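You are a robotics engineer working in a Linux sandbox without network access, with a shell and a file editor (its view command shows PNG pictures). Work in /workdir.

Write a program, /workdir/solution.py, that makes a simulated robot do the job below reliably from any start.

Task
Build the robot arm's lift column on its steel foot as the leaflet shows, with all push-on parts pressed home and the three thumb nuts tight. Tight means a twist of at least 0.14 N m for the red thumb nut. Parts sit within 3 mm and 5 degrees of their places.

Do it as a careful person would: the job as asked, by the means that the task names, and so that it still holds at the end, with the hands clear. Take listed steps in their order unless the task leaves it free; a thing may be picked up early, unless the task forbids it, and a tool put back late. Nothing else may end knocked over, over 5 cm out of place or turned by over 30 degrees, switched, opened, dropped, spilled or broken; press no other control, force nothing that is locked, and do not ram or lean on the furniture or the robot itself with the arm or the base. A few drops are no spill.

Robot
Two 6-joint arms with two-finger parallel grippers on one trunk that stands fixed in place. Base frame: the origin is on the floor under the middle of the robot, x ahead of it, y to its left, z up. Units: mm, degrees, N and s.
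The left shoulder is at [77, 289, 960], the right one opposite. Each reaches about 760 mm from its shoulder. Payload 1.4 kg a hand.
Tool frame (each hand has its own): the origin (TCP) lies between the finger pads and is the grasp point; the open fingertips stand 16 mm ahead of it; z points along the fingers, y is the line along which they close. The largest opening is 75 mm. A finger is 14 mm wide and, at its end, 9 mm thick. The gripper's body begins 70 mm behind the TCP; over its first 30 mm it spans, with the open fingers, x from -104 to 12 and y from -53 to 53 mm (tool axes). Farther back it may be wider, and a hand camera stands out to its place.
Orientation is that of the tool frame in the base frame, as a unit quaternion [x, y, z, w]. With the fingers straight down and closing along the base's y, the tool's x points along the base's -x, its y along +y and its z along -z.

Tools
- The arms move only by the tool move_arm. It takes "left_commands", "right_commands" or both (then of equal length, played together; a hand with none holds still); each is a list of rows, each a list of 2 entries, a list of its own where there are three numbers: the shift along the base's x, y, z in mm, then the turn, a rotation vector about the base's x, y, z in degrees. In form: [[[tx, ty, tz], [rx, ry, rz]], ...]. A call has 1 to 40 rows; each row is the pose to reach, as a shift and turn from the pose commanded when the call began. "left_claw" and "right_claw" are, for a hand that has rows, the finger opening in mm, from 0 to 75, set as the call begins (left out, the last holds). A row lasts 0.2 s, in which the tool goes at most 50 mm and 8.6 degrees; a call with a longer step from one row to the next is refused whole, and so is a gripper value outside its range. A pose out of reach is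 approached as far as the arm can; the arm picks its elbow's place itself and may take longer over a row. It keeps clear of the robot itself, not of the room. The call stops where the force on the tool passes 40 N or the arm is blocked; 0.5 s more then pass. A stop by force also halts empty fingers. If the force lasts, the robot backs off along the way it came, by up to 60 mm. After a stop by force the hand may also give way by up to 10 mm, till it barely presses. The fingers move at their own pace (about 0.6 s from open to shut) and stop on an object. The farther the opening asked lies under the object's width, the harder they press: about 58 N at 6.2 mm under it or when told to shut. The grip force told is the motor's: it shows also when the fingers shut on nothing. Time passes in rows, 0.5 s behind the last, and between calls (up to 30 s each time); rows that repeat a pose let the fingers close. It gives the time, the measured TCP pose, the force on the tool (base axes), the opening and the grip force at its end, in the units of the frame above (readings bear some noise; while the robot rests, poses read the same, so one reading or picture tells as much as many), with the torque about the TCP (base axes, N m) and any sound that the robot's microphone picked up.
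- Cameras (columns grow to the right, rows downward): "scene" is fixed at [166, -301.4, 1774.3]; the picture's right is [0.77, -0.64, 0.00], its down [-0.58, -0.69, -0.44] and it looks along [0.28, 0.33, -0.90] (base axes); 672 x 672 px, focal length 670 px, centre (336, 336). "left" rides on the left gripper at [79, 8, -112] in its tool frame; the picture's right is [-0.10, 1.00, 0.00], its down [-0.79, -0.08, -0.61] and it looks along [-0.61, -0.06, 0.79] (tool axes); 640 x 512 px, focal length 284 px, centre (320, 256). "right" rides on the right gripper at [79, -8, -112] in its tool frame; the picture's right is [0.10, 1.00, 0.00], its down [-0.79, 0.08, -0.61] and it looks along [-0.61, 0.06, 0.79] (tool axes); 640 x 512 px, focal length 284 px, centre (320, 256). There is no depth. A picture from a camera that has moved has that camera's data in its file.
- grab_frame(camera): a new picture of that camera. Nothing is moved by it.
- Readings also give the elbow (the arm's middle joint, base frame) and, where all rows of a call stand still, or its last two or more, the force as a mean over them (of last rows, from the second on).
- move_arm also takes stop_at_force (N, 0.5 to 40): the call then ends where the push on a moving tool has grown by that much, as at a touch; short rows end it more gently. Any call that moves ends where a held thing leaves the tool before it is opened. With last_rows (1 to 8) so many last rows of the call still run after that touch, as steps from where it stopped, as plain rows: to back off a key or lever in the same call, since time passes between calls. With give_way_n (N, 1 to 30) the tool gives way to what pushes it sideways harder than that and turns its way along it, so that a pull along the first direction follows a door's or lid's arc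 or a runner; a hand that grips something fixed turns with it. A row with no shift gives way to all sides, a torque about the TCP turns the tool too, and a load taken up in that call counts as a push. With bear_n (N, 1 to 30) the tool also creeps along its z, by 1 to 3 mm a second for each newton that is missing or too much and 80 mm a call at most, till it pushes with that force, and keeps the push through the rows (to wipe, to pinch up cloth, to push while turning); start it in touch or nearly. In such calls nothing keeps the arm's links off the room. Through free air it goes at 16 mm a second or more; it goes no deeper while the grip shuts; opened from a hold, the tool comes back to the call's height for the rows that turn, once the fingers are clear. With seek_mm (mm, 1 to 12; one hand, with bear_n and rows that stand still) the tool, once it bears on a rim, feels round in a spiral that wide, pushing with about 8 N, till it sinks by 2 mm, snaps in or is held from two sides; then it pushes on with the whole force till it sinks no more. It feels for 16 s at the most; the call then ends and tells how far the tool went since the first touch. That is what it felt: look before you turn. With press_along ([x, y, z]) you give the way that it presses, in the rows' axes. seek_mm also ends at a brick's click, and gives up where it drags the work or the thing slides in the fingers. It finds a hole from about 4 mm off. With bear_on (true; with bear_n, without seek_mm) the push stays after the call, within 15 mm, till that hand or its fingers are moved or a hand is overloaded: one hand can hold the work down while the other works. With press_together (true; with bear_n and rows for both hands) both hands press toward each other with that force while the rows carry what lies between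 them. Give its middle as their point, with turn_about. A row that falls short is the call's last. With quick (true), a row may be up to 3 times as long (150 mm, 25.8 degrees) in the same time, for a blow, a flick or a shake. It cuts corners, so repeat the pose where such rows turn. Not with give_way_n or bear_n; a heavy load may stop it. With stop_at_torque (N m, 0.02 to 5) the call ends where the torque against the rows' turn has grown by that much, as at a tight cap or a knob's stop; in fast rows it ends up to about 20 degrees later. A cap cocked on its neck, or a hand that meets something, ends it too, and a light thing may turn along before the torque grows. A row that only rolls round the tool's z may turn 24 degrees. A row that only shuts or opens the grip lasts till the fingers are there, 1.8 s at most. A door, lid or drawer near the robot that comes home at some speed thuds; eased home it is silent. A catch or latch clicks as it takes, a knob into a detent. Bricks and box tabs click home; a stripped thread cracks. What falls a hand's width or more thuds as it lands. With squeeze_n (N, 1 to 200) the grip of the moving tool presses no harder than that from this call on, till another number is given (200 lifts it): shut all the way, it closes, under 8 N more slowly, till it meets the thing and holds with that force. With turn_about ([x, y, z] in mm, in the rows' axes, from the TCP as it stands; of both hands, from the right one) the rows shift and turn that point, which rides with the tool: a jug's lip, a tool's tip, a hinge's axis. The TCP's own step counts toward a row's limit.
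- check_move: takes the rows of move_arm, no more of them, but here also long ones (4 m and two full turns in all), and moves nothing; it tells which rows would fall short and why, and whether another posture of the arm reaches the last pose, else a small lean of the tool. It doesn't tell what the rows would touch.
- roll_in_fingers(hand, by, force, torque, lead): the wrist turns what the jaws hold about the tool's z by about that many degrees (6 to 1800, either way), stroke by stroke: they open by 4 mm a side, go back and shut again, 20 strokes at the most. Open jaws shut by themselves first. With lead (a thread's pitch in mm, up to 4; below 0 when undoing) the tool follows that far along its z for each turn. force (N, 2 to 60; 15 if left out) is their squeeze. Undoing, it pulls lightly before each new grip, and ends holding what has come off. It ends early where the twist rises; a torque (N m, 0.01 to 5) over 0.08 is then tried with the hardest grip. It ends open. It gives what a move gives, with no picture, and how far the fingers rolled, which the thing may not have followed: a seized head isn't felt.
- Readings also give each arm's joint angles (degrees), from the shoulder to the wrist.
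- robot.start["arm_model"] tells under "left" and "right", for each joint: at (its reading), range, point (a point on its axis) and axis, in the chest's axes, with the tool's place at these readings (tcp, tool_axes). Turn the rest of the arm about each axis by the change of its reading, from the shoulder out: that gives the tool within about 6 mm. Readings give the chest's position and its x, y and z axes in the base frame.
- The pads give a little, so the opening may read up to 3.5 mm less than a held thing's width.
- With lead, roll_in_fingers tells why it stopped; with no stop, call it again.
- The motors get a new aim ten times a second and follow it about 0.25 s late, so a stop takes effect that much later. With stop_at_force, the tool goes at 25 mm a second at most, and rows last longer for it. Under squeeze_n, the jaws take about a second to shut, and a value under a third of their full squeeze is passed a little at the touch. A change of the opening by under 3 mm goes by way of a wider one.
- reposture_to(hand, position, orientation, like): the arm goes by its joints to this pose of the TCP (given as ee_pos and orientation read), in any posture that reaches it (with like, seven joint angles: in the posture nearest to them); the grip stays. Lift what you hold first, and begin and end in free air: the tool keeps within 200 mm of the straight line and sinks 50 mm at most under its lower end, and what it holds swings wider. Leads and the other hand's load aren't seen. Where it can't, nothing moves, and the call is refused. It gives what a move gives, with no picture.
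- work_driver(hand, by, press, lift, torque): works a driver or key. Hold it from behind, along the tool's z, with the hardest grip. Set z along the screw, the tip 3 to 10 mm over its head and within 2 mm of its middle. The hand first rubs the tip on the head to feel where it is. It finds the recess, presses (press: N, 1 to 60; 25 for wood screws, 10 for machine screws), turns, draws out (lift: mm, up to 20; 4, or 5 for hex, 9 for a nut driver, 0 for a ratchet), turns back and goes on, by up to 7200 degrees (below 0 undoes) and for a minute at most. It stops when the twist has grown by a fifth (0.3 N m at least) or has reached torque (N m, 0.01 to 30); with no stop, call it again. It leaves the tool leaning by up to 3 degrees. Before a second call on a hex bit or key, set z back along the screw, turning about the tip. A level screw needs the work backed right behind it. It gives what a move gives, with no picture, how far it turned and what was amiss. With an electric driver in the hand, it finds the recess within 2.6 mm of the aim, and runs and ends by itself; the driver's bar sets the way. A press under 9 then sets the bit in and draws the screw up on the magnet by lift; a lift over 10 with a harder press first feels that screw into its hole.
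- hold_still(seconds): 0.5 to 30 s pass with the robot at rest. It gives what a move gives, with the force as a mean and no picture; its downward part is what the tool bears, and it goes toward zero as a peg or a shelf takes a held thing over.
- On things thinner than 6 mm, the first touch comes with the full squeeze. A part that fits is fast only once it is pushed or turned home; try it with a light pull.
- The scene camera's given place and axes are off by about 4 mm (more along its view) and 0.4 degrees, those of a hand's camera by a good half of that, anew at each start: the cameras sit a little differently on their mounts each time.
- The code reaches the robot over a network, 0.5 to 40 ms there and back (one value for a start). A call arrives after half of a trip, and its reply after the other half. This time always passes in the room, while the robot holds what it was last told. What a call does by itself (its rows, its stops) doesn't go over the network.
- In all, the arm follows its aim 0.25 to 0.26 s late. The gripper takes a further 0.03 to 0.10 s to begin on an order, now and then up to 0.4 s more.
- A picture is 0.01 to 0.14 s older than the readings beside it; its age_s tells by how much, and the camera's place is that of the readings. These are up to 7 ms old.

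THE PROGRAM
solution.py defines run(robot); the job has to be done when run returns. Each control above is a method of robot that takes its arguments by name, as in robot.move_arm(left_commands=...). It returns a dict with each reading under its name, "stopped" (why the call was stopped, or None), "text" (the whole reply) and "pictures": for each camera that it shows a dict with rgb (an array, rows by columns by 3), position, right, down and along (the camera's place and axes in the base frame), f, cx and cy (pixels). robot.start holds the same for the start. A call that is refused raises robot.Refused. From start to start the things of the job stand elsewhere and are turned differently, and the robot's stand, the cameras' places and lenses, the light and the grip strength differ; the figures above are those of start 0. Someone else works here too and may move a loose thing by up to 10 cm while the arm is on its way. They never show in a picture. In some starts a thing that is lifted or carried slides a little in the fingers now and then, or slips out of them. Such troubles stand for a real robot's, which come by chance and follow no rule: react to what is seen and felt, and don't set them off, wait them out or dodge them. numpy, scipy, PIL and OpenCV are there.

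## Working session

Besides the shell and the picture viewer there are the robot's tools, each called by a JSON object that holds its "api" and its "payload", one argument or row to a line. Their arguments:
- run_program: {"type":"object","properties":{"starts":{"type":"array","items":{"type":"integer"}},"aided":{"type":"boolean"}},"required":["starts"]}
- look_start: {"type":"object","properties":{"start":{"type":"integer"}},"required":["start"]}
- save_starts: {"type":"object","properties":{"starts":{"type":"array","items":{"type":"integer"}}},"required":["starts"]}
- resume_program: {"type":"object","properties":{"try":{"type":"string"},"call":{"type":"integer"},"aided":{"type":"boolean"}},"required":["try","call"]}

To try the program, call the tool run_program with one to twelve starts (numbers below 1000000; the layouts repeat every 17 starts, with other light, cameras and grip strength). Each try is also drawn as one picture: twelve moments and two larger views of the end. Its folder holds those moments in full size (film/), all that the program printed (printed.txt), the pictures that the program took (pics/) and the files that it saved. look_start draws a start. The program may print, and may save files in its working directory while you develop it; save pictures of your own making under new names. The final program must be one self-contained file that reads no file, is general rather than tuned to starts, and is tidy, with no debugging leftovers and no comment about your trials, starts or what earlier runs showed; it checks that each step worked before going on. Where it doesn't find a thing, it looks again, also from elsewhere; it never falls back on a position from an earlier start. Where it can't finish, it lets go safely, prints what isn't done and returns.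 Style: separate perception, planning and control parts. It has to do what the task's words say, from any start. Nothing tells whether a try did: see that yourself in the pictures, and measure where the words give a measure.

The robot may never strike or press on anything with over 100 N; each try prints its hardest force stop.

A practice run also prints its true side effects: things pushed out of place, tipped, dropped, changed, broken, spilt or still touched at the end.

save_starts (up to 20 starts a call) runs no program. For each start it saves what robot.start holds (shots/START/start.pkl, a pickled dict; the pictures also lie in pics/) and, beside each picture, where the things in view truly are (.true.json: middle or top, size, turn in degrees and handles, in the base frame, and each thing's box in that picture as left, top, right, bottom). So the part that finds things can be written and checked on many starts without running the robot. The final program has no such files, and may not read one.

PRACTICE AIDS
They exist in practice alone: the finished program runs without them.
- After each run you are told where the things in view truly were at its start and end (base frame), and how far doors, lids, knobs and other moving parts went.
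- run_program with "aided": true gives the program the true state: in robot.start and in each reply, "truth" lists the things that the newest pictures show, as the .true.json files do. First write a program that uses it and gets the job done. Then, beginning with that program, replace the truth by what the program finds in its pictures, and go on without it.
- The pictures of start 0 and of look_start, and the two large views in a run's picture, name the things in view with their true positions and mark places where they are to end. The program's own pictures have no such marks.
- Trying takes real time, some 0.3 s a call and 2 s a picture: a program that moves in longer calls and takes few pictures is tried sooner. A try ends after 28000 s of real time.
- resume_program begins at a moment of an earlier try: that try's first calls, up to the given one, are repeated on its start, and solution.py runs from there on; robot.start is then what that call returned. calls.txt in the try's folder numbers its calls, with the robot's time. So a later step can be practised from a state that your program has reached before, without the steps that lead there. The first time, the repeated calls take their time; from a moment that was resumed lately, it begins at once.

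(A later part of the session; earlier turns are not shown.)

```bash
cd /workdir; cat src/40_view.py src/43_find.py
```

```text
# ======================================================================================
# Perception: pictures, and fitting shapes to their edges
# ======================================================================================

# Ranges of hue (degrees), saturation and brightness.
COLOURS = {"red": (-15, 17, 0.27, 1, 0.09, 1), "orange": (17, 36, 0.5, 1, 0.3, 1), "brass": (32, 56, 0.45, 1, 0.25, 1),
           "yellow": (38, 70, 0.32, 1, 0.42, 1), "blue": (198, 234, 0.38, 1, 0.15, 1), "purple": (245, 300, 0.28, 1, 0.2, 1),
           "black": (-30, 330, 0, 0.27, 0, 0.33), "grey": (-30, 330, 0, 0.19, 0.24, 1), "white": (-30, 330, 0, 0.2, 0.66, 1),
           "green": (100, 180, 0.17, 1, 0.08, 1)}


class View:
    """A picture with the pose of its camera. blockers are (shape, pose, growth) of what hides things."""

    def __init__(self, picture, camera, blockers=()):
        self.rgb, self.focal = picture["rgb"], picture["f"]
        self.centre = np.array([picture["cx"], picture["cy"]]) - 0.5
        self.camera, self.blockers = camera, list(blockers)
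        self.sightings = []

    def set_tool(self, tool):
        """Places a hand camera's view by the pose of its tool."""
        self.tool, self.camera = tool, tool @ self.arm.mount()
        self.blockers[:1] = [(hand_shape(self.opening), tool, 1.2)]

    @cached_property
    def smooth(self):
        return cv2.GaussianBlur(self.rgb.astype(np.float32), (0, 0), 0.6)

    @cached_property
    def edge_maps(self):
        """How clearly each pixel lies on an edge, for each of 8 directions of its normal."""
        gx, gy = cv2.Sobel(self.smooth, -1, 1, 0), cv2.Sobel(self.smooth, -1, 0, 1)
        scale = (self.smooth.mean(2) + 60) * 0.8
        slopes = [np.linalg.norm(gx * np.cos(a) + gy * np.sin(a), axis=2) / scale for a in np.arange(8) * np.pi / 8]
        return np.array([cv2.GaussianBlur(np.clip(slopes[k] - slopes[k - 4], 0, 1) * 255, (0, 0), 1.0)
                         for k in range(8)]).astype(np.uint8)

    @cached_property
    def colours(self):
        """For each colour, how far each pixel has it."""
        hsv = cv2.cvtColor(self.smooth / 255, cv2.COLOR_RGB2HSV)
        hsv[..., 0] = (hsv[..., 0] + 30) % 360 - 30
        hsv[hsv[..., 2] < 0.09, 1] = 0
        shares = {name: cv2.GaussianBlur(cv2.inRange(hsv, limits[::2], tuple(np.add(limits[1::2], 1e-3))), (3, 3), 0.7)
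                  for name, limits in COLOURS.items()}
        return shares | {f"not {name}": 255 - shares[name] for name in ("green", "red")}

    @cached_property
    def clear(self):
        """255 where the hand itself isn't in the picture."""
        mask = np.full(self.rgb.shape[:2], 255, np.uint8)
        for hull in finger_hulls(self.opening) + [PALM]:
            cv2.fillConvexPoly(mask, cv2.convexHull(self.project(hull, self.tool).astype(np.int32)), 0)
        return cv2.erode(mask, np.ones((9, 9)))

    def fade(self):
        """Frees the memory of the picture; the sightings stay."""
        for name in ("rgb", "smooth", "edge_maps", "colours", "clear"):
            self.__dict__.pop(name, None)

    def coarseness(self, T):
        """About how many mm a pixel covers of something that lies at T."""
        sight = self.camera[:3, 3] - T[:3, 3]
        distance = np.linalg.norm(sight)
        return distance / self.focal / np.sqrt(max(sight[2] / distance, 0.05))

    def project(self, points, T=np.eye(4)):
        seen = apply(inv(self.camera) @ T, points)
        return seen[..., :2] / seen[..., 2:].clip(1) * self.focal + self.centre

    def inside(self, pixels):
        return ((pixels > 3) & (pixels < np.array(self.rgb.shape[1::-1]) - 4)).all(-1)

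    def lookup(self, image, pixels, *channel):
        u, v = np.moveaxis(np.round(pixels).astype(int), -1, 0)
        return image[(*channel, v.clip(0, self.rgb.shape[0] - 1), u.clip(0, self.rgb.shape[1] - 1))]

    def shows(self, points, others=()):
        """Which of these base-frame points are in the picture and hidden by nothing."""
        eye = self.camera[:3, 3]
        seen = self.inside(self.project(points)) & ((points - eye) @ self.camera[:3, 2] > 20)
        rays = points - eye
        lengths = np.linalg.norm(rays, axis=1)
        for shape, T, grow in [*self.blockers, *others]:
            middle, radius = shape.ball
            middle = T[:3, :3] @ middle + T[:3, 3] - eye
            along = np.minimum(rays @ middle / lengths, lengths)
            near = seen & (middle @ middle - 2 * along * (rays @ middle) / lengths + along ** 2 < radius ** 2)
            if near.any():
                seen[near] = ~shape.hides((eye - T[:3, 3]) @ T[:3, :3], (points[near] - T[:3, 3]) @ T[:3, :3], grow)
        return seen

    def outline(self, bodies, T, others=()):
        """The visible edges of bodies, given as (shape, pose in T): their points in T's frame,
        their pixels and their normals in the picture."""
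        points, tangents = [], []
        for shape, local in bodies:
            p, t = shape.edges(apply(inv(T @ local), [self.camera[:3, 3]])[0])
            points.append(apply(local, p))
            tangents.append(t @ local[:3, :3].T)
        points, tangents = np.vstack(points), np.vstack(tangents)
        seen = self.shows(apply(T, points), [(shape, T @ local, -0.12) for shape, local in bodies] + list(others))
        pixels = self.project(points[seen], T)
        along = self.project(points[seen] + 0.1 * tangents[seen], T) - pixels
        along /= np.linalg.norm(along, axis=1)[:, None] + 1e-12
        return points[seen], pixels, along[:, ::-1] * [1, -1]

    def edges_near(self, pixels, normals, reach):
        """For each pixel, how far along its normal the likeliest edge lies, and how clear that is."""
        if not len(pixels):
            return np.zeros(0), np.zeros(0)
        steps = np.arange(-reach - 1, reach + 1.01, 0.5)
        places = pixels[:, None] + steps[:, None] * normals[:, None]
        along = normals[:, None, ::-1] * [1, -1]
        colours = sum(cv2.remap(self.smooth, (places + k * along).astype(np.float32), None, cv2.INTER_LINEAR,
                                borderMode=cv2.BORDER_REPLICATE) for k in (-1, 0, 1)) / 3
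        slope = 100 * np.linalg.norm(colours[:, 2:] - colours[:, :-2], axis=2) / (colours[:, 1:-1].mean(2) + 60)
        peak = (slope[:, 1:-1] >= slope[:, :-2]) & (slope[:, 1:-1] > slope[:, 2:])
        merit = peak * np.sqrt(slope[:, 1:-1]) * np.exp(-0.5 * (steps[2:-2] / (0.7 * reach)) ** 2)
        best, rows = merit.argmax(1), np.arange(len(pixels))
        before, at, after = (slope[rows, best + k] for k in range(3))
        offset = steps[best + 2] + 0.25 * (before - after) / np.minimum(before - 2 * at + after, -1e-6)
        clearness = (merit.max(1) > 0) * np.clip((at - 2.2) / 7, 0, 1)
        return np.where(clearness > 0, offset, 0), clearness

    def leverage(self, T, points, normals):
        """Pixels that each edge point moves along its normal for each nudge of T."""
        local = inv(self.camera) @ T
        seen = apply(local, points)
        pull = self.focal / seen[:, 2:] * np.c_[normals, -(normals * seen[:, :2]).sum(1) / seen[:, 2]]
        pull = pull @ local[:3, :3]
        return np.c_[pull, np.radians(np.cross(points, pull))]


# quality: the share of the expected edges that were found; information: inverse covariance of a nudge.
Fit = namedtuple("Fit", "pose quality edges information")
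EDGE_NOISE = 0.8


def alone(shape):
    return [(shape, np.eye(4))]


def fit(views, bodies, start, spread, prior=None, others=(), reaches=(4, 3, 3, 2, 2, 1.5), pivot=np.eye(4), near=1e4):
    """The pose near start at which the edges of bodies best match the views, given that it lies
    within about spread (a nudge at pivot) of prior. Edges within near of the pivot count most."""
    T, prior = start @ pivot, (start if prior is None else prior) @ pivot
    bodies = [(shape, inv(pivot) @ local) for shape, local in bodies]
    stiffness = np.diag(1 / np.asarray(spread, float) ** 2)
    for reach in reaches:
        rows = []
        for view in views:
            points, pixels, normals = view.outline(bodies, T, others)
            rows.append(np.c_[view.leverage(T, points, normals), *view.edges_near(pixels, normals, reach),
                              1 + (points ** 2).sum(1) / near ** 2])
        rows = np.vstack(rows)
        J, (offset, clearness, remoteness) = rows[:, :6], rows[:, 6:].T
        step, drift = np.zeros(6), gap(T, prior)
        for _ in range(4):
            weight = clearness / (1 + ((offset - J @ step) / (0.3 * reach)) ** 2) / EDGE_NOISE ** 2 / remoteness
            information = J.T @ (weight[:, None] * J)
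            step = np.linalg.solve(information + stiffness, J.T @ (weight * offset) + stiffness @ drift)
        T = nudge(T, step)
    found = (clearness * (abs(offset - J @ step) < 0.8)).sum()
    return Fit(T @ inv(pivot), found / max(len(rows), 20), len(rows), information)


def edge_scores(view, bodies, T, guesses, others=(), most=250):
    """How well the outline that bodies have at T matches the picture at each of the guessed poses."""
    points, _, normals = view.outline(bodies, T, others)
    if len(points) < 8:
        return np.zeros(len(guesses))
    thin = slice(None, None, len(points) // most + 1)
    channel = np.round(np.arctan2(normals[thin, 1], normals[thin, 0]) * 8 / np.pi).astype(int) % 8
    return view.lookup(view.edge_maps, view.project(points[thin], guesses), channel).mean(1) / 255


def camera_pose(picture):
    U, _, V = np.linalg.svd(np.stack([picture["right"], picture["down"], picture["along"]], 1))
    return pose(picture["position"], U @ V)


def swing_search(view, bodies, T, angle, others=()):
    """T swung about the camera, by up to angle, to where its outline matches best."""
    steps = np.arange(-angle, angle + 0.01, 0.4)
    guesses = view.camera @ pose(R=turn(grid(steps, steps, steps[len(steps) // 2 % 3::3]))) @ inv(view.camera) @ T
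    return guesses[edge_scores(view, bodies, T, guesses, others, 150).argmax()]


def fit_mount(picture, mount, opening):
    """The true pose of a hand's camera in the tool frame, from the outline of the open fingers."""
    view, hand = View(picture, np.eye(4)), hand_shape(opening)
    points = apply(inv(mount), hand.points)
    outline = Shape(hulls=[PALM - [0, 0, 1000]])
    outline.points, outline.tangents = points, hand.tangents @ mount[:3, :3]
    result = fit([view], alone(outline), np.eye(4), [1.5, 1.5, 3, 0.15, 0.15, 0.15], reaches=(9, 8, 6, 4, 4, 3, 2, 1.5))
    return mount @ inv(result.pose), result.quality
# ======================================================================================
# Perception: finding things, and calibrating the arms by them
# ======================================================================================

@dataclass(eq=False)
class Thing:
    """Something that lies on the table. For a round one, the yaw of its pose means nothing."""
    kind: Kind
    pose: np.ndarray
    quality: float = 1
    relays: int = 0
    seen: list = field(default_factory=list)


SURE, LIKELY = 0.76, 0.45


def colour_scores(view, kind, T, guesses, others=()):
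    """How far the picture has a kind's colours on it and not round it, at each of the guessed poses."""
    def shares(colour, spots):
        spots = spots[view.shows(apply(T, spots), [(kind.shape, T, -1.0), *others])]
        return view.lookup(view.colours[colour], view.project(spots, guesses)) / 255

    on = [share.mean(1) for share in map(shares, kind.spots, kind.spots.values()) if share.size] or [np.zeros(len(guesses))]
    around = shares(next(iter(kind.spots)), kind.halo)
    return (np.mean(on, 0) + np.min(on, 0)) / 2 * (1 - 0.6 * around.sum(1) / max(around.shape[1], 4))


def search(view, kind, T, shifts, yaws=(0,), others=()):
    """Of the poses made from T by these base-frame shifts and own yaws, the likeliest, with its score."""
    best = (-1, T)
    for yaw in yaws:
        turned = T @ hinge(2, yaw)
        guesses = pose(shifts) @ turned
        scores = (edge_scores(view, alone(kind.shape), turned, guesses, others, 120)
                  + 0.6 * colour_scores(view, kind, turned, guesses, others))
        best = max(best, (scores.max(), guesses[scores.argmax()]), key=lambda pair: pair[0])
    return best


def locate(view, kind, T, reach, turn_reach=0, others=()):
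    """Fits a thing that lies within reach of T, turned by up to turn_reach. The fit's quality
    counts edges and colours alike."""
    pixel = np.linalg.norm(view.camera[:3, 3] - T[:3, 3]) / view.focal
    turn_reach = min(turn_reach, 180 / kind.symmetry) if kind.symmetry else 0
    for step in (max(2.5 * pixel, kind.radius / 12), 1.2 * pixel)[int(reach < 12 * pixel and turn_reach < 20):]:
        turn_step = np.clip(2 * np.degrees(step / kind.radius), 2, 15)
        steps = np.arange(-int(reach / step), int(reach / step) + 1) * step
        yaws = np.arange(-int(turn_reach / turn_step), int(turn_reach / turn_step) + 1) * turn_step
        T = search(view, kind, T, grid(steps, steps, [0]), yaws, others)[1]
        reach, turn_reach = 1.5 * step, turn_step * bool(kind.symmetry)
    level = hinge(2, yaw_of(T), (*T[:2, 3], TABLE + kind.rest))
    spread = [4, 4, 0.5 + kind.lean / 8, kind.lean, kind.lean, 6 if kind.symmetry else 1e-3]
    result = fit([view], alone(kind.shape), T, spread, level, others, (3, 2, 2, 1.5))
    colour = colour_scores(view, kind, result.pose, result.pose[None], others)[0]
    return result._replace(quality=np.sqrt(result.quality * colour))


def showing(views, kind, T, others=()):
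    """The views that show most of a thing, the best first."""
    points = apply(T, kind.shape.points[::len(kind.shape.points) // 30 + 1])
    views = [view for view in views if view.shows(points, others).mean() > 0.75]
    return sorted(views, key=lambda view: view.coarseness(T))


SWEEP_CORNER, SWEEP_SIZE, SWEEP_CELL = np.array([140, -540]), (380, 540), 2.0
SWEEP_PLACES = (SWEEP_CORNER + grid(*map(np.arange, SWEEP_SIZE)) * SWEEP_CELL).reshape(*SWEEP_SIZE, 2)


def top_down(views, colour, height):
    """A map of how far the views agree on a colour at this height above the table."""
    plane = np.array([[0, SWEEP_CELL, SWEEP_CORNER[0]], [SWEEP_CELL, 0, SWEEP_CORNER[1]], [0, 0, TABLE + height], [0, 0, 1]])
    total, cover = np.zeros((2, *SWEEP_SIZE), np.float32)
    for view in views:
        lens = np.array([[view.focal, 0, view.centre[0]], [0, view.focal, view.centre[1]], [0, 0, 1]])
        mapping, eye = lens @ inv(view.camera)[:3] @ plane, view.camera[:3, 3]
        depth = mapping[2, 0] * np.arange(SWEEP_SIZE[1]) + mapping[2, 1] * np.arange(SWEEP_SIZE[0])[:, None] + mapping[2, 2]
        has, clear = (cv2.warpPerspective(image, mapping, SWEEP_SIZE[::-1], flags=cv2.INTER_LINEAR | cv2.WARP_INVERSE_MAP)
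                      for image in (view.colours[colour], view.clear))
        shadow = eye[0] + (PLATFORM_EDGE - eye[0]) * (eye[2] - TABLE) / max(eye[2] - PLATFORM_TOP, 1)
        weight = clear / 255 * (depth > 30) * (SWEEP_PLACES[..., 0] > shadow) * (300 / depth.clip(200)) ** 3
        total += weight * has / 255
        cover += weight
    return total / (cover + 0.05)


def find_mat(views):
    """The corners (least and greatest x and y) of the work mat."""
    green = cv2.morphologyEx(np.uint8(top_down(views, "green", 0) > 0.4), cv2.MORPH_OPEN, np.ones((5, 5)))
    _, labels, stats, _ = cv2.connectedComponentsWithStats(green)
    places = SWEEP_PLACES[labels == 1 + stats[1:, cv2.CC_STAT_AREA].argmax()]
    return np.percentile(places, (0.1, 99.9), axis=0)


def find_surroundings(views, mat):
    """The leaflet that leans at the back of the mat, and the space beyond the mat, as bodies."""
    width = int(LEAFLET_WIDTH / SWEEP_CELL)
    green = top_down(views, "green", 0)
    paper, front = cv2.blur(top_down(views, "grey", 0) - green, (width, 11)), cv2.blur(green, (width, 5))
    edge = SWEEP_PLACES[np.unravel_index((np.roll(paper, -5, 0) + np.roll(front, 3, 0)).argmax(), SWEEP_SIZE)]
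    (_, right), (far, left) = mat
    beyond = [box(max(far, edge[0] + 110) + 15, 1200, -900, 900, 0, 900)]
    for distance, height in ((55, 50), (125, 240)):
        beyond += [box(150, 1200, -900, right - distance, 0, height), box(150, 1200, left + distance, 900, 0, height)]
    return [(LEAFLET, pose([*edge, TABLE])), (Shape(prisms=beyond), pose((0, 0, TABLE)))]


def colour_peaks(views, kind, count, allowed=1):
    """The places on the table where the views best agree on a patch of a kind's colours."""
    heat = 0
    for colour, spots in kind.spots.items():
        if colour != "not red":
            share = top_down(views, colour, kind.rest + spots[:, 2].max()) * np.float32(allowed)
            size = max(0.8 * np.linalg.norm(spots[:, :2], axis=1).mean(), 7) / SWEEP_CELL
            share = cv2.GaussianBlur(share, (0, 0), size)
            xx, yy, xy = (cv2.Sobel(share, -1, *order, scale=size ** 2 / 4) for order in ((2, 0), (0, 2), (1, 1)))
            heat += (-(xx + yy) / 2 - np.hypot((xx - yy) / 2, xy)) * (np.float32(allowed) > 0)
    cells = np.argwhere((heat == cv2.dilate(heat, np.ones((13, 13)))) & (heat > 0.01))
    return [pose([*SWEEP_PLACES[tuple(cell)], TABLE + kind.rest]) for cell in cells[np.argsort(-heat[tuple(cells.T)])[:count]]]


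def plug_scores(views, T, others):
    """For each quarter turn of the motor at T, how likely the views make it that its plug is there."""
    scores = []
    for turned in T @ hinge(2, np.arange(4) * 90):
        points, shares = apply(turned, MOTOR_PLUG), [(0.4, 2)]
        for view in views:
            seen = view.project(points[view.shows(points, [(MOTOR.shape, turned, -0.3), *others])])
            shares += [(share / 255, view.coarseness(T) ** -2) for share in view.lookup(view.colours["grey"], seen)]
        scores.append(np.average(np.array(shares)[:, 0], weights=np.array(shares)[:, 1]))
    return np.array(scores)


def recognise(views, kind, T, others):
    """A thing of this kind near T, as the views that show it best have it; or None."""
    thing, qualities, views = Thing(kind, T), [], showing(views, kind, T, others)
    for view in views[:4]:
        result = locate(view, kind, thing.pose, *((10, 8) if thing.seen else (8 + kind.radius / 3, 180)), others)
        if kind in (CARRIAGE, PLATE) and not thing.seen and LIKELY - 0.1 < result.quality < 0.8:
            turned = [locate(view, kind, result.pose @ hinge(2, yaw), 12, 8, others) for yaw in (90, 180, 270)]
            result = max(result, *turned, key=lambda other: other.quality)
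        qualities.append(result.quality)
        if result.quality > LIKELY:
            thing.pose = thing.pose if thing.seen else result.pose
            thing.seen.append((view, result.pose))
        if len(qualities) > 1 and (max(qualities) < LIKELY - 0.1 or sorted(qualities)[-2] > SURE):
            break
    if not thing.seen:
        return None
    thing.quality = np.mean(sorted(qualities + [LIKELY])[-2:])
    if kind is MOTOR:
        scores = plug_scores(views, thing.pose, others)
        quarter = hinge(2, 90 * scores.argmax())
        thing.pose, thing.seen = thing.pose @ quarter, [(view, T @ quarter) for view, T in thing.seen]
        thing.quality = min(thing.quality, LIKELY + 0.05 + np.ptp(np.sort(scores)[-2:]) * 0.7)
    return thing


def beside(mat, places):
    return np.linalg.norm(places - places.clip(*mat), axis=-1)


def open_ground(known, mat):
    """A map of how likely each place of the table is to hold a thing that isn't known yet."""
    return (Terrain(known).levels[3][cell_of(SWEEP_PLACES)] < TABLE + 3) * np.clip(1.3 - beside(mat, SWEEP_PLACES) / 60, 0.2, 1)


def detect(views, wanted, known, mat):
    """Finds things on the table, given how many of each kind are wanted and the bodies that are known."""
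    others, finds = [(shape, T, 1.0) for shape, T in known + [(PLATFORM, np.eye(4))]], []
    ground, allowed = Terrain(known), open_ground(known, mat)
    for kind in sorted(wanted, key=lambda kind: "not green" in kind.spots):
        for thing in (thing for thing in finds if "not green" in kind.spots and thing.quality > SURE):
            allowed[np.linalg.norm(SWEEP_PLACES - thing.pose[:2, 3], axis=2) < 0.8 * thing.kind.radius + 6] = 0
        for T in colour_peaks(views, kind, wanted[kind] + (4 if len(wanted) > 3 else 9), allowed):
            if sum(thing.quality > SURE and thing.kind is kind for thing in finds) < wanted[kind] + (kind is NUT):
                thing = recognise(views, kind, T, others)
                if thing and ground.room(apply(raised(thing.pose, 9), kind.shape.surface * [0.8, 0.8, 0])[None], 0)[0] >= 0:
                    finds.append(thing)
    for bearing in [thing for thing in finds if thing.kind is BEARING and thing.quality > 0.55]:
        finds = [thing for thing in finds if thing.kind is not NUT or np.linalg.norm(gap(thing.pose, bearing.pose)[:2]) > 10]
    finds.sort(key=lambda thing: -thing.quality)
    places = np.array([thing.pose[:2, 3] for thing in finds]).reshape(-1, 2)
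    slots = [kind for kind, count in wanted.items() for _ in range(count)]
    merit, choice = np.zeros((len(slots), len(finds))), {}
    for thing, place in zip(finds, places):
        first = np.argmax(np.linalg.norm(places - place, axis=1) < max(17, 0.8 * thing.kind.radius))
        for slot in (slot for slot, kind in enumerate(slots) if kind is thing.kind and (slot, first) not in choice):
            merit[slot, first], choice[slot, first] = thing.quality - LIKELY - 0.25 * (beside(mat, place) > 30), thing
    detect.finds = finds  #dev
    return [choice[pair] for pair in zip(*linear_sum_assignment(merit.clip(0), maximize=True)) if merit[pair] > 0]


def match_foot(view, T, angle, bodies=alone(FOOT)):
    """Fits the foot, with what is built on it, in a view whose pose may be off by so many degrees."""
    start = swing_search(view, bodies, T, angle)
    return fit([view], bodies, start, [30, 30, 30, 10, 10, 10], reaches=(8, 6, 4, 4, 3, 2, 2, 1.5))


def spot_foot(view):
    """The best fit of the foot anywhere in a view."""
    fits = []
    for T in colour_peaks([view], STAND, 3):
        steps = np.arange(-48, 49, 6)
        score, T = search(view, STAND, T, grid(steps, steps, [0]), np.arange(0, 180, 6))
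        if score > 0.4:
            fits += [match_foot(view, T @ hinge(2, yaw), 2) for yaw in (0, 90, 180, 270)]
    return max(fits, key=lambda result: result.quality * (result.edges > 200), default=None)


def sight(view, thing, seen):
    """Notes where a view shows a thing, for the calibration."""
    marks = np.array([(0, 0, min(0.7 * thing.kind.height, 25))])
    if thing.kind is STAND:
        marks = np.vstack([grid((-80, 0, 80), (-65, 75), [7]), on_rods(75), on_rods(180)])
    pixels = view.project(marks, seen)
    view.sightings.append((thing, marks[view.inside(pixels)], pixels[view.inside(pixels)]))


def calibrate(arms, views):
    """Fits the errors of both arms, and the places of the things, to all sightings."""
    things = list({thing: 0 for view in views for thing, *_ in view.sightings})
    n, shifts = len(ARM_ERROR_SPREAD), pose(np.eye(3)[:2] * 0.1)
    stiffness = 1 / np.r_[ARM_ERROR_SPREAD, ARM_ERROR_SPREAD, np.tile([30, 30, 10], len(things))] ** 2
    for tolerance in (30, 5, 2, 1.5):
        normal = np.diag(stiffness)
        pull = -stiffness * np.r_[arms[0].errors, arms[1].errors, np.zeros(3 * len(things))]
        for view in (view for view in views if view.sightings):
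            errors = view.arm.errors + 0.1 * np.eye(n + 1, n)
            cameras = view.arm.true_pose(view.joints, view.play, errors) @ view.arm.mount(errors)
            rows, misses, noise = [], [], []
            for thing, marks, pixels in view.sightings:
                moved = np.array([*(shifts @ thing.pose), thing.pose @ hinge(2, 0.1)])
                seen = apply(np.vstack([inv(cameras[-1]) @ moved, inv(cameras) @ thing.pose]), marks)
                seen = (seen[..., :2] / seen[..., 2:] * view.focal + view.centre).reshape(len(seen), -1)
                slopes, row = (seen[:-1] - seen[-1]).T / 0.1, np.zeros((pixels.size, len(stiffness)))
                row[:, 2 * n + 3 * things.index(thing):][:, :3] = slopes[:, :3]
                row[:, n * arms.index(view.arm):][:, :n] = slopes[:, 3:]
                rows.append(row)
                misses.append(pixels.ravel() - seen[-1])
                noise += [0.3 * (1 + (misses[-1] ** 2).mean() / tolerance ** 2) ** 2] * pixels.size
            rows = np.vstack(rows)
            wobble = rows[:, n * arms.index(view.arm):][:, :6] * 0.08
            weighted = np.linalg.solve(np.diag(noise) + wobble @ wobble.T, rows).T
            normal += weighted @ rows
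            pull += weighted @ np.concatenate(misses)
        step = np.linalg.solve(normal, pull)
        for arm, change in zip(arms, step[:2 * n].reshape(2, n)):
            arm.errors = arm.errors + change
        for thing, (x, y, yaw) in zip(things, step[2 * n:].reshape(-1, 3)):
            thing.pose = pose((x, y, 0)) @ thing.pose @ hinge(2, yaw)
    for view in views:
        view.arm.place_view(view)
```

```bash
cd /workdir; cat src/48_bench.py src/49_sight.py src/50_terrain.py src/55_grasps.py src/58_vantage.py
```

```text
class Bench:
    """What is known of the work place: the foot, what is built on it, and what lies around."""

    def __init__(self):
        self.stand = None
        self.built = []
        self.loose = []
        self.fixtures = []
        self.unseen = [(UNSEEN, pose((0, 0, TABLE)))]
        self.mat = None

    @property
    def foot(self):
        return self.stand.pose

    def bodies(self, without=None):
        return ([(shape, self.foot @ local) for shape, local in self.built] + self.fixtures
                + [(thing.kind.shape, thing.pose) for thing in self.loose if thing is not without])

    def blockers(self, without=None):
        return [(shape, T, 0.5) for shape, T in self.bodies(without)]

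    def terrain(self, without=None, points=np.zeros((0, 3))):
        return Terrain(self.bodies(without) + self.unseen, points)

    def free_spots(self, thing):
        """Places on the mat where a thing would be clear of all else."""
        radius = thing.kind.radius
        spots = grid(*(np.arange(low + radius + 8, high - radius - 8, 24) for low, high in self.mat.T), [TABLE])
        spots = np.vstack([spots, [*thing.pose[:2, 3], TABLE]])
        disc = np.vstack([ring_points(r, 0.5, int(r) + 1) for r in np.arange(radius, 0, -8)])
        return spots[self.terrain(thing).room(spots[:, None] + disc, 0) >= 13]
def anchor(view, bench, place, others=()):
    """Corrects a view's pose by the column's edges, above all by those near a place of the foot's frame."""
    start = swing_search(view, bench.built, bench.foot, 2, others)
    result = fit([view], bench.built, start, [3, 3, 3, 0.6, 0.6, 0.6], bench.foot, others, pivot=pose(place), near=70)
    if result.quality > 0.3:
        view.set_tool(bench.foot @ inv(result.pose) @ view.tool)
    return result


def grip_frame(hold):
    """A frame in a held part: on the line between the pads, upright, with y along that line."""
    return hinge(2, yaw_of(hold) + 180, apply(hold, [(0, 0, 10)])[0])


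def fit_held(views, bench, kind, hold, part):
    """The pose of a held part that is expected at part. The first view is the holding hand's own;
    the second, if there is one, tells how far along the first's line of sight the part is."""
    bodies, others, pivot = alone(kind.shape), bench.blockers(), grip_frame(hold)
    spread = np.array([2, 0.8, 2, 0.6, 3, 1.5 if kind.symmetry else 1e-3])
    result = fit(views[:1], bodies, part, spread, others=others, pivot=pivot, reaches=(7, 5, 4, 3, 2, 1.5))
    if len(views) > 1:
        sight = result.pose[:3, 3] - views[0].camera[:3, 3]
        steps = np.arange(-8, 8.1, 0.5)
        guesses = pose(steps[:, None] * sight / np.linalg.norm(sight)) @ result.pose
        scores = edge_scores(views[1], bodies, result.pose, guesses, others) * (1 - steps ** 2 / 250)
        result = fit(views, bodies, guesses[scores.argmax()], spread * [2, 1, 2, 1, 1, 1], part, others, (3, 2, 2, 1.5), pivot)
    return result


def height_on_column(view, bench, kind, goal):
    """How far above its goal a part is seen, and how surely."""
    others, best = bench.blockers(), (0, 0)
    for start in np.arange(0, kind.entry + 10, 12):
        heights = start + np.arange(-6, 6, 0.75)
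        T, guesses = raised(goal, start), raised(goal, heights)
        scores = edge_scores(view, alone(kind.shape), T, guesses, others) + 0.6 * colour_scores(view, kind, T, guesses, others)
        best = max(best, (scores.max(), heights[scores.argmax()]))
    spread = [1, 1, 3, 1, 1, 1 if kind.symmetry else 1e-3]
    result = fit([view], alone(kind.shape), raised(goal, best[1]), spread, others=others, reaches=(3, 2, 2, 1.5))
    colour = colour_scores(view, kind, result.pose, result.pose[None], others)[0]
    return result.pose[2, 3] - goal[2, 3], np.sqrt(result.quality * colour)
# ======================================================================================
# Planning: free space and paths
# ======================================================================================

CELL = 2.0
MAP_CORNER, MAP_SIZE = np.array([-100, -800]), (520, 800)
MARGINS = np.array([0, 2, 4, 6, 9, 13, 18, 24])
ROOMY = 18


def cell_of(points):
    x, y = (((points[..., k] - MAP_CORNER[k]) / CELL + 0.5).astype(np.int32).clip(0, MAP_SIZE[k] - 1) for k in (0, 1))
    return x * MAP_SIZE[1] + y


class Terrain:
    """Height maps of bodies, given as (shape, pose), and of further points, grown by each of the margins."""

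    def __init__(self, bodies, points=np.zeros((0, 3))):
        height = np.full(MAP_SIZE, TABLE, np.float32)
        for shape, T in [(PLATFORM_ZONE, np.eye(4)), *bodies]:
            for solid in shape.pieces:
                corners = apply(T, solid)
                outline = cv2.convexHull(np.round((corners[:, :2] - MAP_CORNER) / CELL * 8).astype(np.int32)[:, ::-1].copy())
                covered = cv2.fillConvexPoly(np.zeros(MAP_SIZE, np.uint8), outline, 1, shift=3) > 0
                height[covered] = np.maximum(height[covered], corners[:, 2].max())
        if len(points):
            tops = np.zeros(MAP_SIZE, np.float32)
            np.maximum.at(tops.ravel(), cell_of(points), points[:, 2].astype(np.float32))
            height = np.maximum(height, cv2.dilate(tops, np.ones((15, 15), np.uint8)))
        self.levels = []
        for margin in MARGINS:
            r = int(np.ceil(margin / CELL))
            near = np.hypot(*np.mgrid[-r:r + 1, -r:r + 1]) <= margin / CELL + 0.3
            self.levels.append(cv2.dilate(height, near.astype(np.uint8)).ravel())

    def room(self, points, overhead):
        """For each set of points (n, p, 3), the greatest margin that they keep (-1: they collide).
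        overhead is the share of the margin that each point must also keep upward."""
        cells, z = cell_of(points), points[..., 2]
        overhead = np.broadcast_to(overhead, z.shape)
        room = np.full(len(points), MARGINS[-1])
        owner = np.broadcast_to(np.arange(len(points))[:, None], z.shape)
        for level, margin, less in zip(self.levels[::-1], MARGINS[::-1], [*MARGINS[-2::-1], -1]):
            hit = z - overhead * margin < level[cells]
            cells, z, overhead, owner = cells[hit], z[hit], overhead[hit], owner[hit]
            room[owner] = less
        return room


def arm_room(terrain, side, q, opening, load=None, at_work=False):
    """The margin that an arm keeps at each of the postures q, with load (points, tool frame) in
    its hand. At work, the finger tips may come right down to what lies under them."""
    q = np.reshape(q, (-1, 6))
    hand = hand_points(side, round(opening))[::1 if at_work else 3]
    load = np.zeros((0, 3)) if load is None else load
    overhead = np.ones(len(hand) + len(load) + len(WRIST_POINTS) + len(FOREARM_POINTS))
    if at_work:
        overhead[:len(hand) + len(load)] = np.r_[np.clip(-hand[:, 2] / 60, 0, 0.7), np.zeros(len(load))]
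    return np.concatenate([terrain.room(arm_points(side, batch, np.vstack([hand, load])), overhead)
                           for batch in np.array_split(q, len(q) // 40 + 1)])


JOINT_TRAVEL = np.array([9.0, 9, 7, 4.5, 3.5, 2.5])


def joint_line(a, b, step=14.0):
    n = int(np.linalg.norm((b - a) * JOINT_TRAVEL) / step) + 1
    return a + np.arange(1, n + 1)[:, None] / n * (b - a)


def find_path(terrain, side, start, goal, opening, load=None):
    """Postures that lead from start to goal through free air, or None."""
    ends = np.array([start, goal])
    end_room = arm_room(terrain, side, ends, opening, load)

    def free(q):
        away = np.linalg.norm((q[:, None] - ends) * JOINT_TRAVEL, axis=2)
        needed = np.minimum((end_room * 0.6 + 0.12 * (away - 30).clip(0)).min(1), ROOMY)
        return arm_room(terrain, side, q, opening, load) >= needed

    def joined(a, b):
        way = joint_line(a, b)
        return free(way[len(way) // 2::6]).all() and free(way).all()

    if joined(start, goal):
        return joint_line(start, goal)
    chance = np.random.default_rng(0)
    trees = [[[start]], [[goal]]]
    for attempt in range(60):
        around = ends[0] + chance.uniform(0, 1, (12, 1)) ** 2 * (ends[1] - ends[0]) if attempt % 2 else \
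            ends[1] + chance.uniform(0, 1, (12, 1)) ** 2 * (ends[0] - ends[1])
        places = forward(side, around + chance.normal(0, 4 + attempt / 2, (12, 6)))
        vias, slack = inverse(side, raised(places, chance.uniform(0, 200, 12)))
        vias = vias[slack > 0]
        for via in vias[free(vias)] if len(vias) else ():
            routes = []
            for tree in trees:
                nearest = sorted(tree, key=lambda route: np.linalg.norm((route[-1] - via) * JOINT_TRAVEL))[:2]
                route = next((route + [via] for route in [tree[0], *nearest][:len(tree)] if joined(route[-1], via)), None)
                if route:
                    tree.append(route)
                    routes.append(route)
            if len(routes) == 2:
                route = routes[0] + routes[1][-2::-1]
                return np.vstack([joint_line(a, b) for a, b in zip(route, route[1:])])
    return None


def way_out(terrain, arm, T, opening, widest, load=None):
    """Postures on a straight line from the tool pose T out to where there is room to travel
    with the widest opening."""
    start = arm.solve(T[None])[0]
    if arm_room(terrain, arm.side, start, widest, load)[0] >= ROOMY:
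        return start
    side = np.cross([0, 0, 1], T[:3, 1])
    best = (-np.inf, start)
    for back, across, up in ((0, 0, 1), (0.4, 0, 1), (1, 0, 1), (1, 0, 0.3), (-0.5, 0, 1), (-1, 0, 0.4),
                             (0.4, 0.5, 1), (0.4, -0.5, 1), (1, 0.5, 0.5), (1, -0.5, 0.5)):
        direction = back * side + across * T[:3, 1] + [0, 0, up]
        lengths = np.arange(0, 200, 7.0)
        q, slack = arm.solve(pose(lengths[:, None] * direction / np.linalg.norm(direction)) @ T)
        q = q[:max(1, np.argmax(np.r_[slack, -1] < 0.5))]
        open_air = arm_room(terrain, arm.side, q, widest, load)
        q = q[:np.argmax(open_air.clip(None, ROOMY)) + 1]
        room = arm_room(terrain, arm.side, q, opening, load, at_work=True)
        squeezed = (np.maximum.accumulate(room) - room)[room < 9].sum() + 6 * (room[1:] < 0).sum()
        merit = min(open_air.max(), ROOMY) - 1.5 * squeezed - 0.15 * len(q) - 0.5 * (room < 6).sum()
        if merit > best[0]:
            best = (merit, q)
        if up == 1 and merit > ROOMY - 2.5:
            break
    return best[1]
# ======================================================================================
# Planning: grasps
# ======================================================================================

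TILTS = (-30, -26, -21, -18, -15, -10, -5, 0, 8, 16, 24, 32, 39, 45, 51, 56, 60)
LIFT = 32.0
HOVER = 12.0
PICK_SPARE, RELEASE_SPARE = 18.0, 9.0
BEST_MERIT, RELAY_COST = 17.0, 5.0


# hold: the tool's pose in the part's frame; pick_turn: the turn of that frame that makes it so on
# the table; goal: the part's pose where it is let go; drop: how far that is above its seat.
Plan = namedtuple("Plan", "merit arm grip tilt hold pick_turn goal drop")


def hold_pose(grip, heading, tilt):
    """The tool's pose in a part's frame, for a grip."""
    T = tool_at((0, 0, 0), heading, tilt)
    pad, *tips = apply(T, [(0, 0, 10), (-6.4, 0, 16), (5.6, 0, 16)])
    return pose(np.subtract(grip.point, [*pad[:2], min(tip[2] for tip in tips)])) @ T


def pick_opening(grip):
    return min(grip.width + PICK_SPARE, OPEN)


def awkwardness(grip, tilt):
    return grip.drawback + 0.06 * abs(tilt)


def turns_of(kind):
    """The turns about its axis that leave a part looking the same."""
    return np.arange(0, 360, 360 / (kind.symmetry or 30))


def rate(terrain, arm, tools, rises, opening):
    """How good each tool pose is for working there and at these heights above it (below 0: not at all)."""
    q, slack = arm.solve(raised(tools[:, None], np.asarray(rises, float)))
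    slack, merit = slack.min(1), np.full(len(tools), -99.0)
    for k in np.flatnonzero(slack > 2):
        room = arm_room(terrain, arm.side, q[k, 0], opening, at_work=True)[0]
        if room >= 2:
            room = min(room, arm_room(terrain, arm.side, q[k, 1:], opening, at_work=True).min())
        if room >= 2:
            merit[k] = 20 - 30 / min(room, 13) - 16 / min(slack[k], 16) - 0.012 * np.abs(q[k, 0, 4:]).sum()
    return merit


def holds_of(kind):
    for grip in kind.grips:
        for heading, tilt in product(grip.headings or (0,), TILTS):
            yield grip, tilt, hold_pose(grip, heading, tilt)


def best_pick(terrain, arm, thing, grip, hold):
    """The best way to take a thing with a given hold: its merit and the turn of the thing's frame."""
    turns = turns_of(thing.kind)
    merit = rate(terrain, arm, thing.pose @ hinge(2, turns) @ hold, (0, 15, LIFT + 8), pick_opening(grip))
    return merit.max(), turns[merit.argmax()]


def best_place(terrain, arm, kind, seat, grip, hold):
    """The best way to bring a part to its seat with a given hold: its merit, the part's pose
    there, and how far above that it has to be let go."""
    seats = seat @ hinge(2, turns_of(kind))
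    top = kind.entry + HOVER + 3
    best = (-99, seat, 0)
    for drop in kind.drops:
        rises = np.linspace(drop, top, int((top - drop) / 25) + 2)
        merit = rate(terrain, arm, seats @ hold, rises, grip.width + RELEASE_SPARE) - 0.06 * drop
        if merit.max() > best[0]:
            best = (merit.max(), seats[merit.argmax()], drop)
        if merit.max() > 12:
            break
    return best


def plan_transfer(bench, arms, things, seat):
    """The best plan that brings one of these like things to the seat, or to a place on the table
    from where a second plan can. Returns the plan, the thing and whether it leads to the seat."""
    kind, terrain = things[0].kind, bench.terrain()
    places = []
    for arm, (grip, tilt, hold) in product(arms, holds_of(kind)):
        merit, goal, drop = best_place(terrain, arm, kind, seat, grip, hold)
        if merit > 0:
            places.append(Plan(merit - awkwardness(grip, tilt), arm, grip, tilt, hold, 0, goal, drop))
    places.sort(key=lambda plan: -plan.merit)
    best = (Plan(0, *[None] * 7), None, True)
    for thing in things:
        terrain = bench.terrain(without=thing)
        for plan in places:
            if plan.merit + BEST_MERIT <= best[0].merit:
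                break
            merit, pick_turn = best_pick(terrain, plan.arm, thing, plan.grip, plan.hold)
            if merit > 0 and plan.merit + merit > best[0].merit:
                best = (plan._replace(merit=plan.merit + merit, pick_turn=pick_turn), thing, True)
    for thing in things:
        if places and best[0].merit < places[0].merit + BEST_MERIT - RELAY_COST * (1 + 3 * thing.relays):
            relay = plan_relay(bench, arms, thing, places)
            if relay and relay.merit > best[0].merit:
                best = (relay, thing, False)
    return best


def plan_relay(bench, arms, thing, places):
    """A plan that sets a thing down where one of the plans in places can take it, or None."""
    kind, terrain = thing.kind, bench.terrain(without=thing)
    spots = bench.free_spots(thing)
    lying = (pose(spots)[:, None] @ hinge(2, np.arange(0, 360, 20))).reshape(-1, 4, 4)
    way = np.linalg.norm(lying[:, :2, 3] - thing.pose[:2, 3], axis=1)
    picks = []
    for arm, (grip, tilt, hold) in product(arms, holds_of(kind)):
        merit, pick_turn = best_pick(terrain, arm, thing, grip, hold)
        if merit > 0:
            picks.append(Plan(merit - awkwardness(grip, tilt), arm, grip, tilt, hold, pick_turn, None, 0))
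    picks.sort(key=lambda plan: -plan.merit)
    turns, best = hinge(2, turns_of(kind)), None
    for second in places[:8]:
        slack = second.arm.solve(raised((lying @ second.hold)[:, None], np.array([0, LIFT + 8])))[1].min(1)
        near = [k for k in np.argsort(way - 25 * slack.clip(None, 14))[:150] if slack[k] > 6]
        ratings = rate(terrain, second.arm, lying[near] @ second.hold, (0, 15, LIFT + 8), pick_opening(second.grip))
        for k in np.argsort(-ratings.round(), kind="stable")[:10]:
            for first in picks[:25] if ratings[k] > 8 else ():
                bound = second.merit + min(ratings[k], first.merit) - RELAY_COST
                if best and bound <= best.merit + 0.5:
                    break
                goals = lying[near[k]] @ turns
                merit = rate(terrain, first.arm, goals @ first.hold, (0, 15, LIFT + 8), pick_opening(first.grip))
                total = min(bound, second.merit + merit.max() - RELAY_COST)
                if merit.max() > 0 and (not best or total > best.merit):
                    best = first._replace(merit=total, goal=goals[merit.argmax()])
    return best
# ======================================================================================
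# Planning: where to look from
# ======================================================================================

def viewpoint(arm, target, azimuth, elevation, distance, above=12, aside=0):
    """Tool poses whose camera looks at target along azimuth and elevation (downward), and has it
    about so many degrees above and aside of the picture's middle."""
    T = tool_at((0, 0, 0), azimuth + aside, 52 - elevation + above)
    sight = (hinge(2, azimuth) @ hinge(1, elevation))[..., :3, 0]
    return pose(target - np.asarray(distance)[..., None] * sight - T[..., :3, :3] @ arm.mount()[:3, 3], T[..., :3, :3])


def bearing_from(arm, place):
    way = np.subtract(place[:2], shoulder(arm.side)[:2])
    return np.degrees(np.arctan2(way[1], way[0]))


def overlook(terrain, arm, target, nearest=170, swing=0):
    """The tool pose that gives a near and steep view of target, looking about so many degrees
    aside of the way from the shoulder; or None."""
    options = grid(np.arange(-60, 61, 20), (85, 75, 63, 52, 42, 32), nearest * 1.13 ** np.arange(9), (5, 15, 25))
    turned, elevation, distance, above = options.T
    tools = viewpoint(arm, target, bearing_from(arm, target) + swing + turned, elevation, distance, above)
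    cost = distance / np.sin(np.radians(elevation)) * (1 + abs(turned) / 400 + abs(above - 25) / 100)
    q, slack = arm.solve(tools)
    order = [k for k in np.argsort(cost) if slack[k] > 5]
    for batch in np.array_split(order, len(order) // 20 + 1) if order else ():
        roomy = arm_room(terrain, arm.side, q[batch], OPEN) > ROOMY
        if roomy.any():
            return tools[batch[roomy.argmax()]]
    return None


def vantage(terrain, arm, kind, part, blockers, eye):
    """The tool pose from which an arm's camera best tells how far from eye a part is, or None."""
    target = apply(part, [(0, 0, min(kind.height / 2, 12))])[0]
    depth = (target - eye) / np.linalg.norm(target - eye)
    options = grid(np.arange(-160, 161, 20), (14, 28, 44, 60), (170, 210, 260, 330), (0, 20), (-24, 0, 24))
    tools = viewpoint(arm, target, *options.T)
    q, slack = arm.solve(tools)
    options, tools, q = options[slack > 5], tools[slack > 5], q[slack > 5]
    roomy = arm_room(terrain, arm.side, q, OPEN) >= ROOMY if len(q) else []
    best, tried = (0, None), set()
    for option, T in sorted(zip(options[roomy].tolist(), tools[roomy]), key=lambda pair: (pair[0][2], abs(pair[0][4]))):
        if tuple(option[:2]) not in tried:
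            tried.add(tuple(option[:2]))
            view = View(arm.robot.start["pictures"][arm.name], T @ arm.mount(), [(hand_shape(OPEN), T, 3)])
            points, _, normals = view.outline(alone(kind.shape), part, blockers)
            pull = view.leverage(part, points, normals)[:, :3] @ part[:3, :3].T @ depth
            merit = pull @ pull / (len(pull) + 60)
            if merit > best[0] and len(pull) > 12:
                best = (merit, T)
    log("vantage", best[0], len(tried))  #dev
    return best[1]
```

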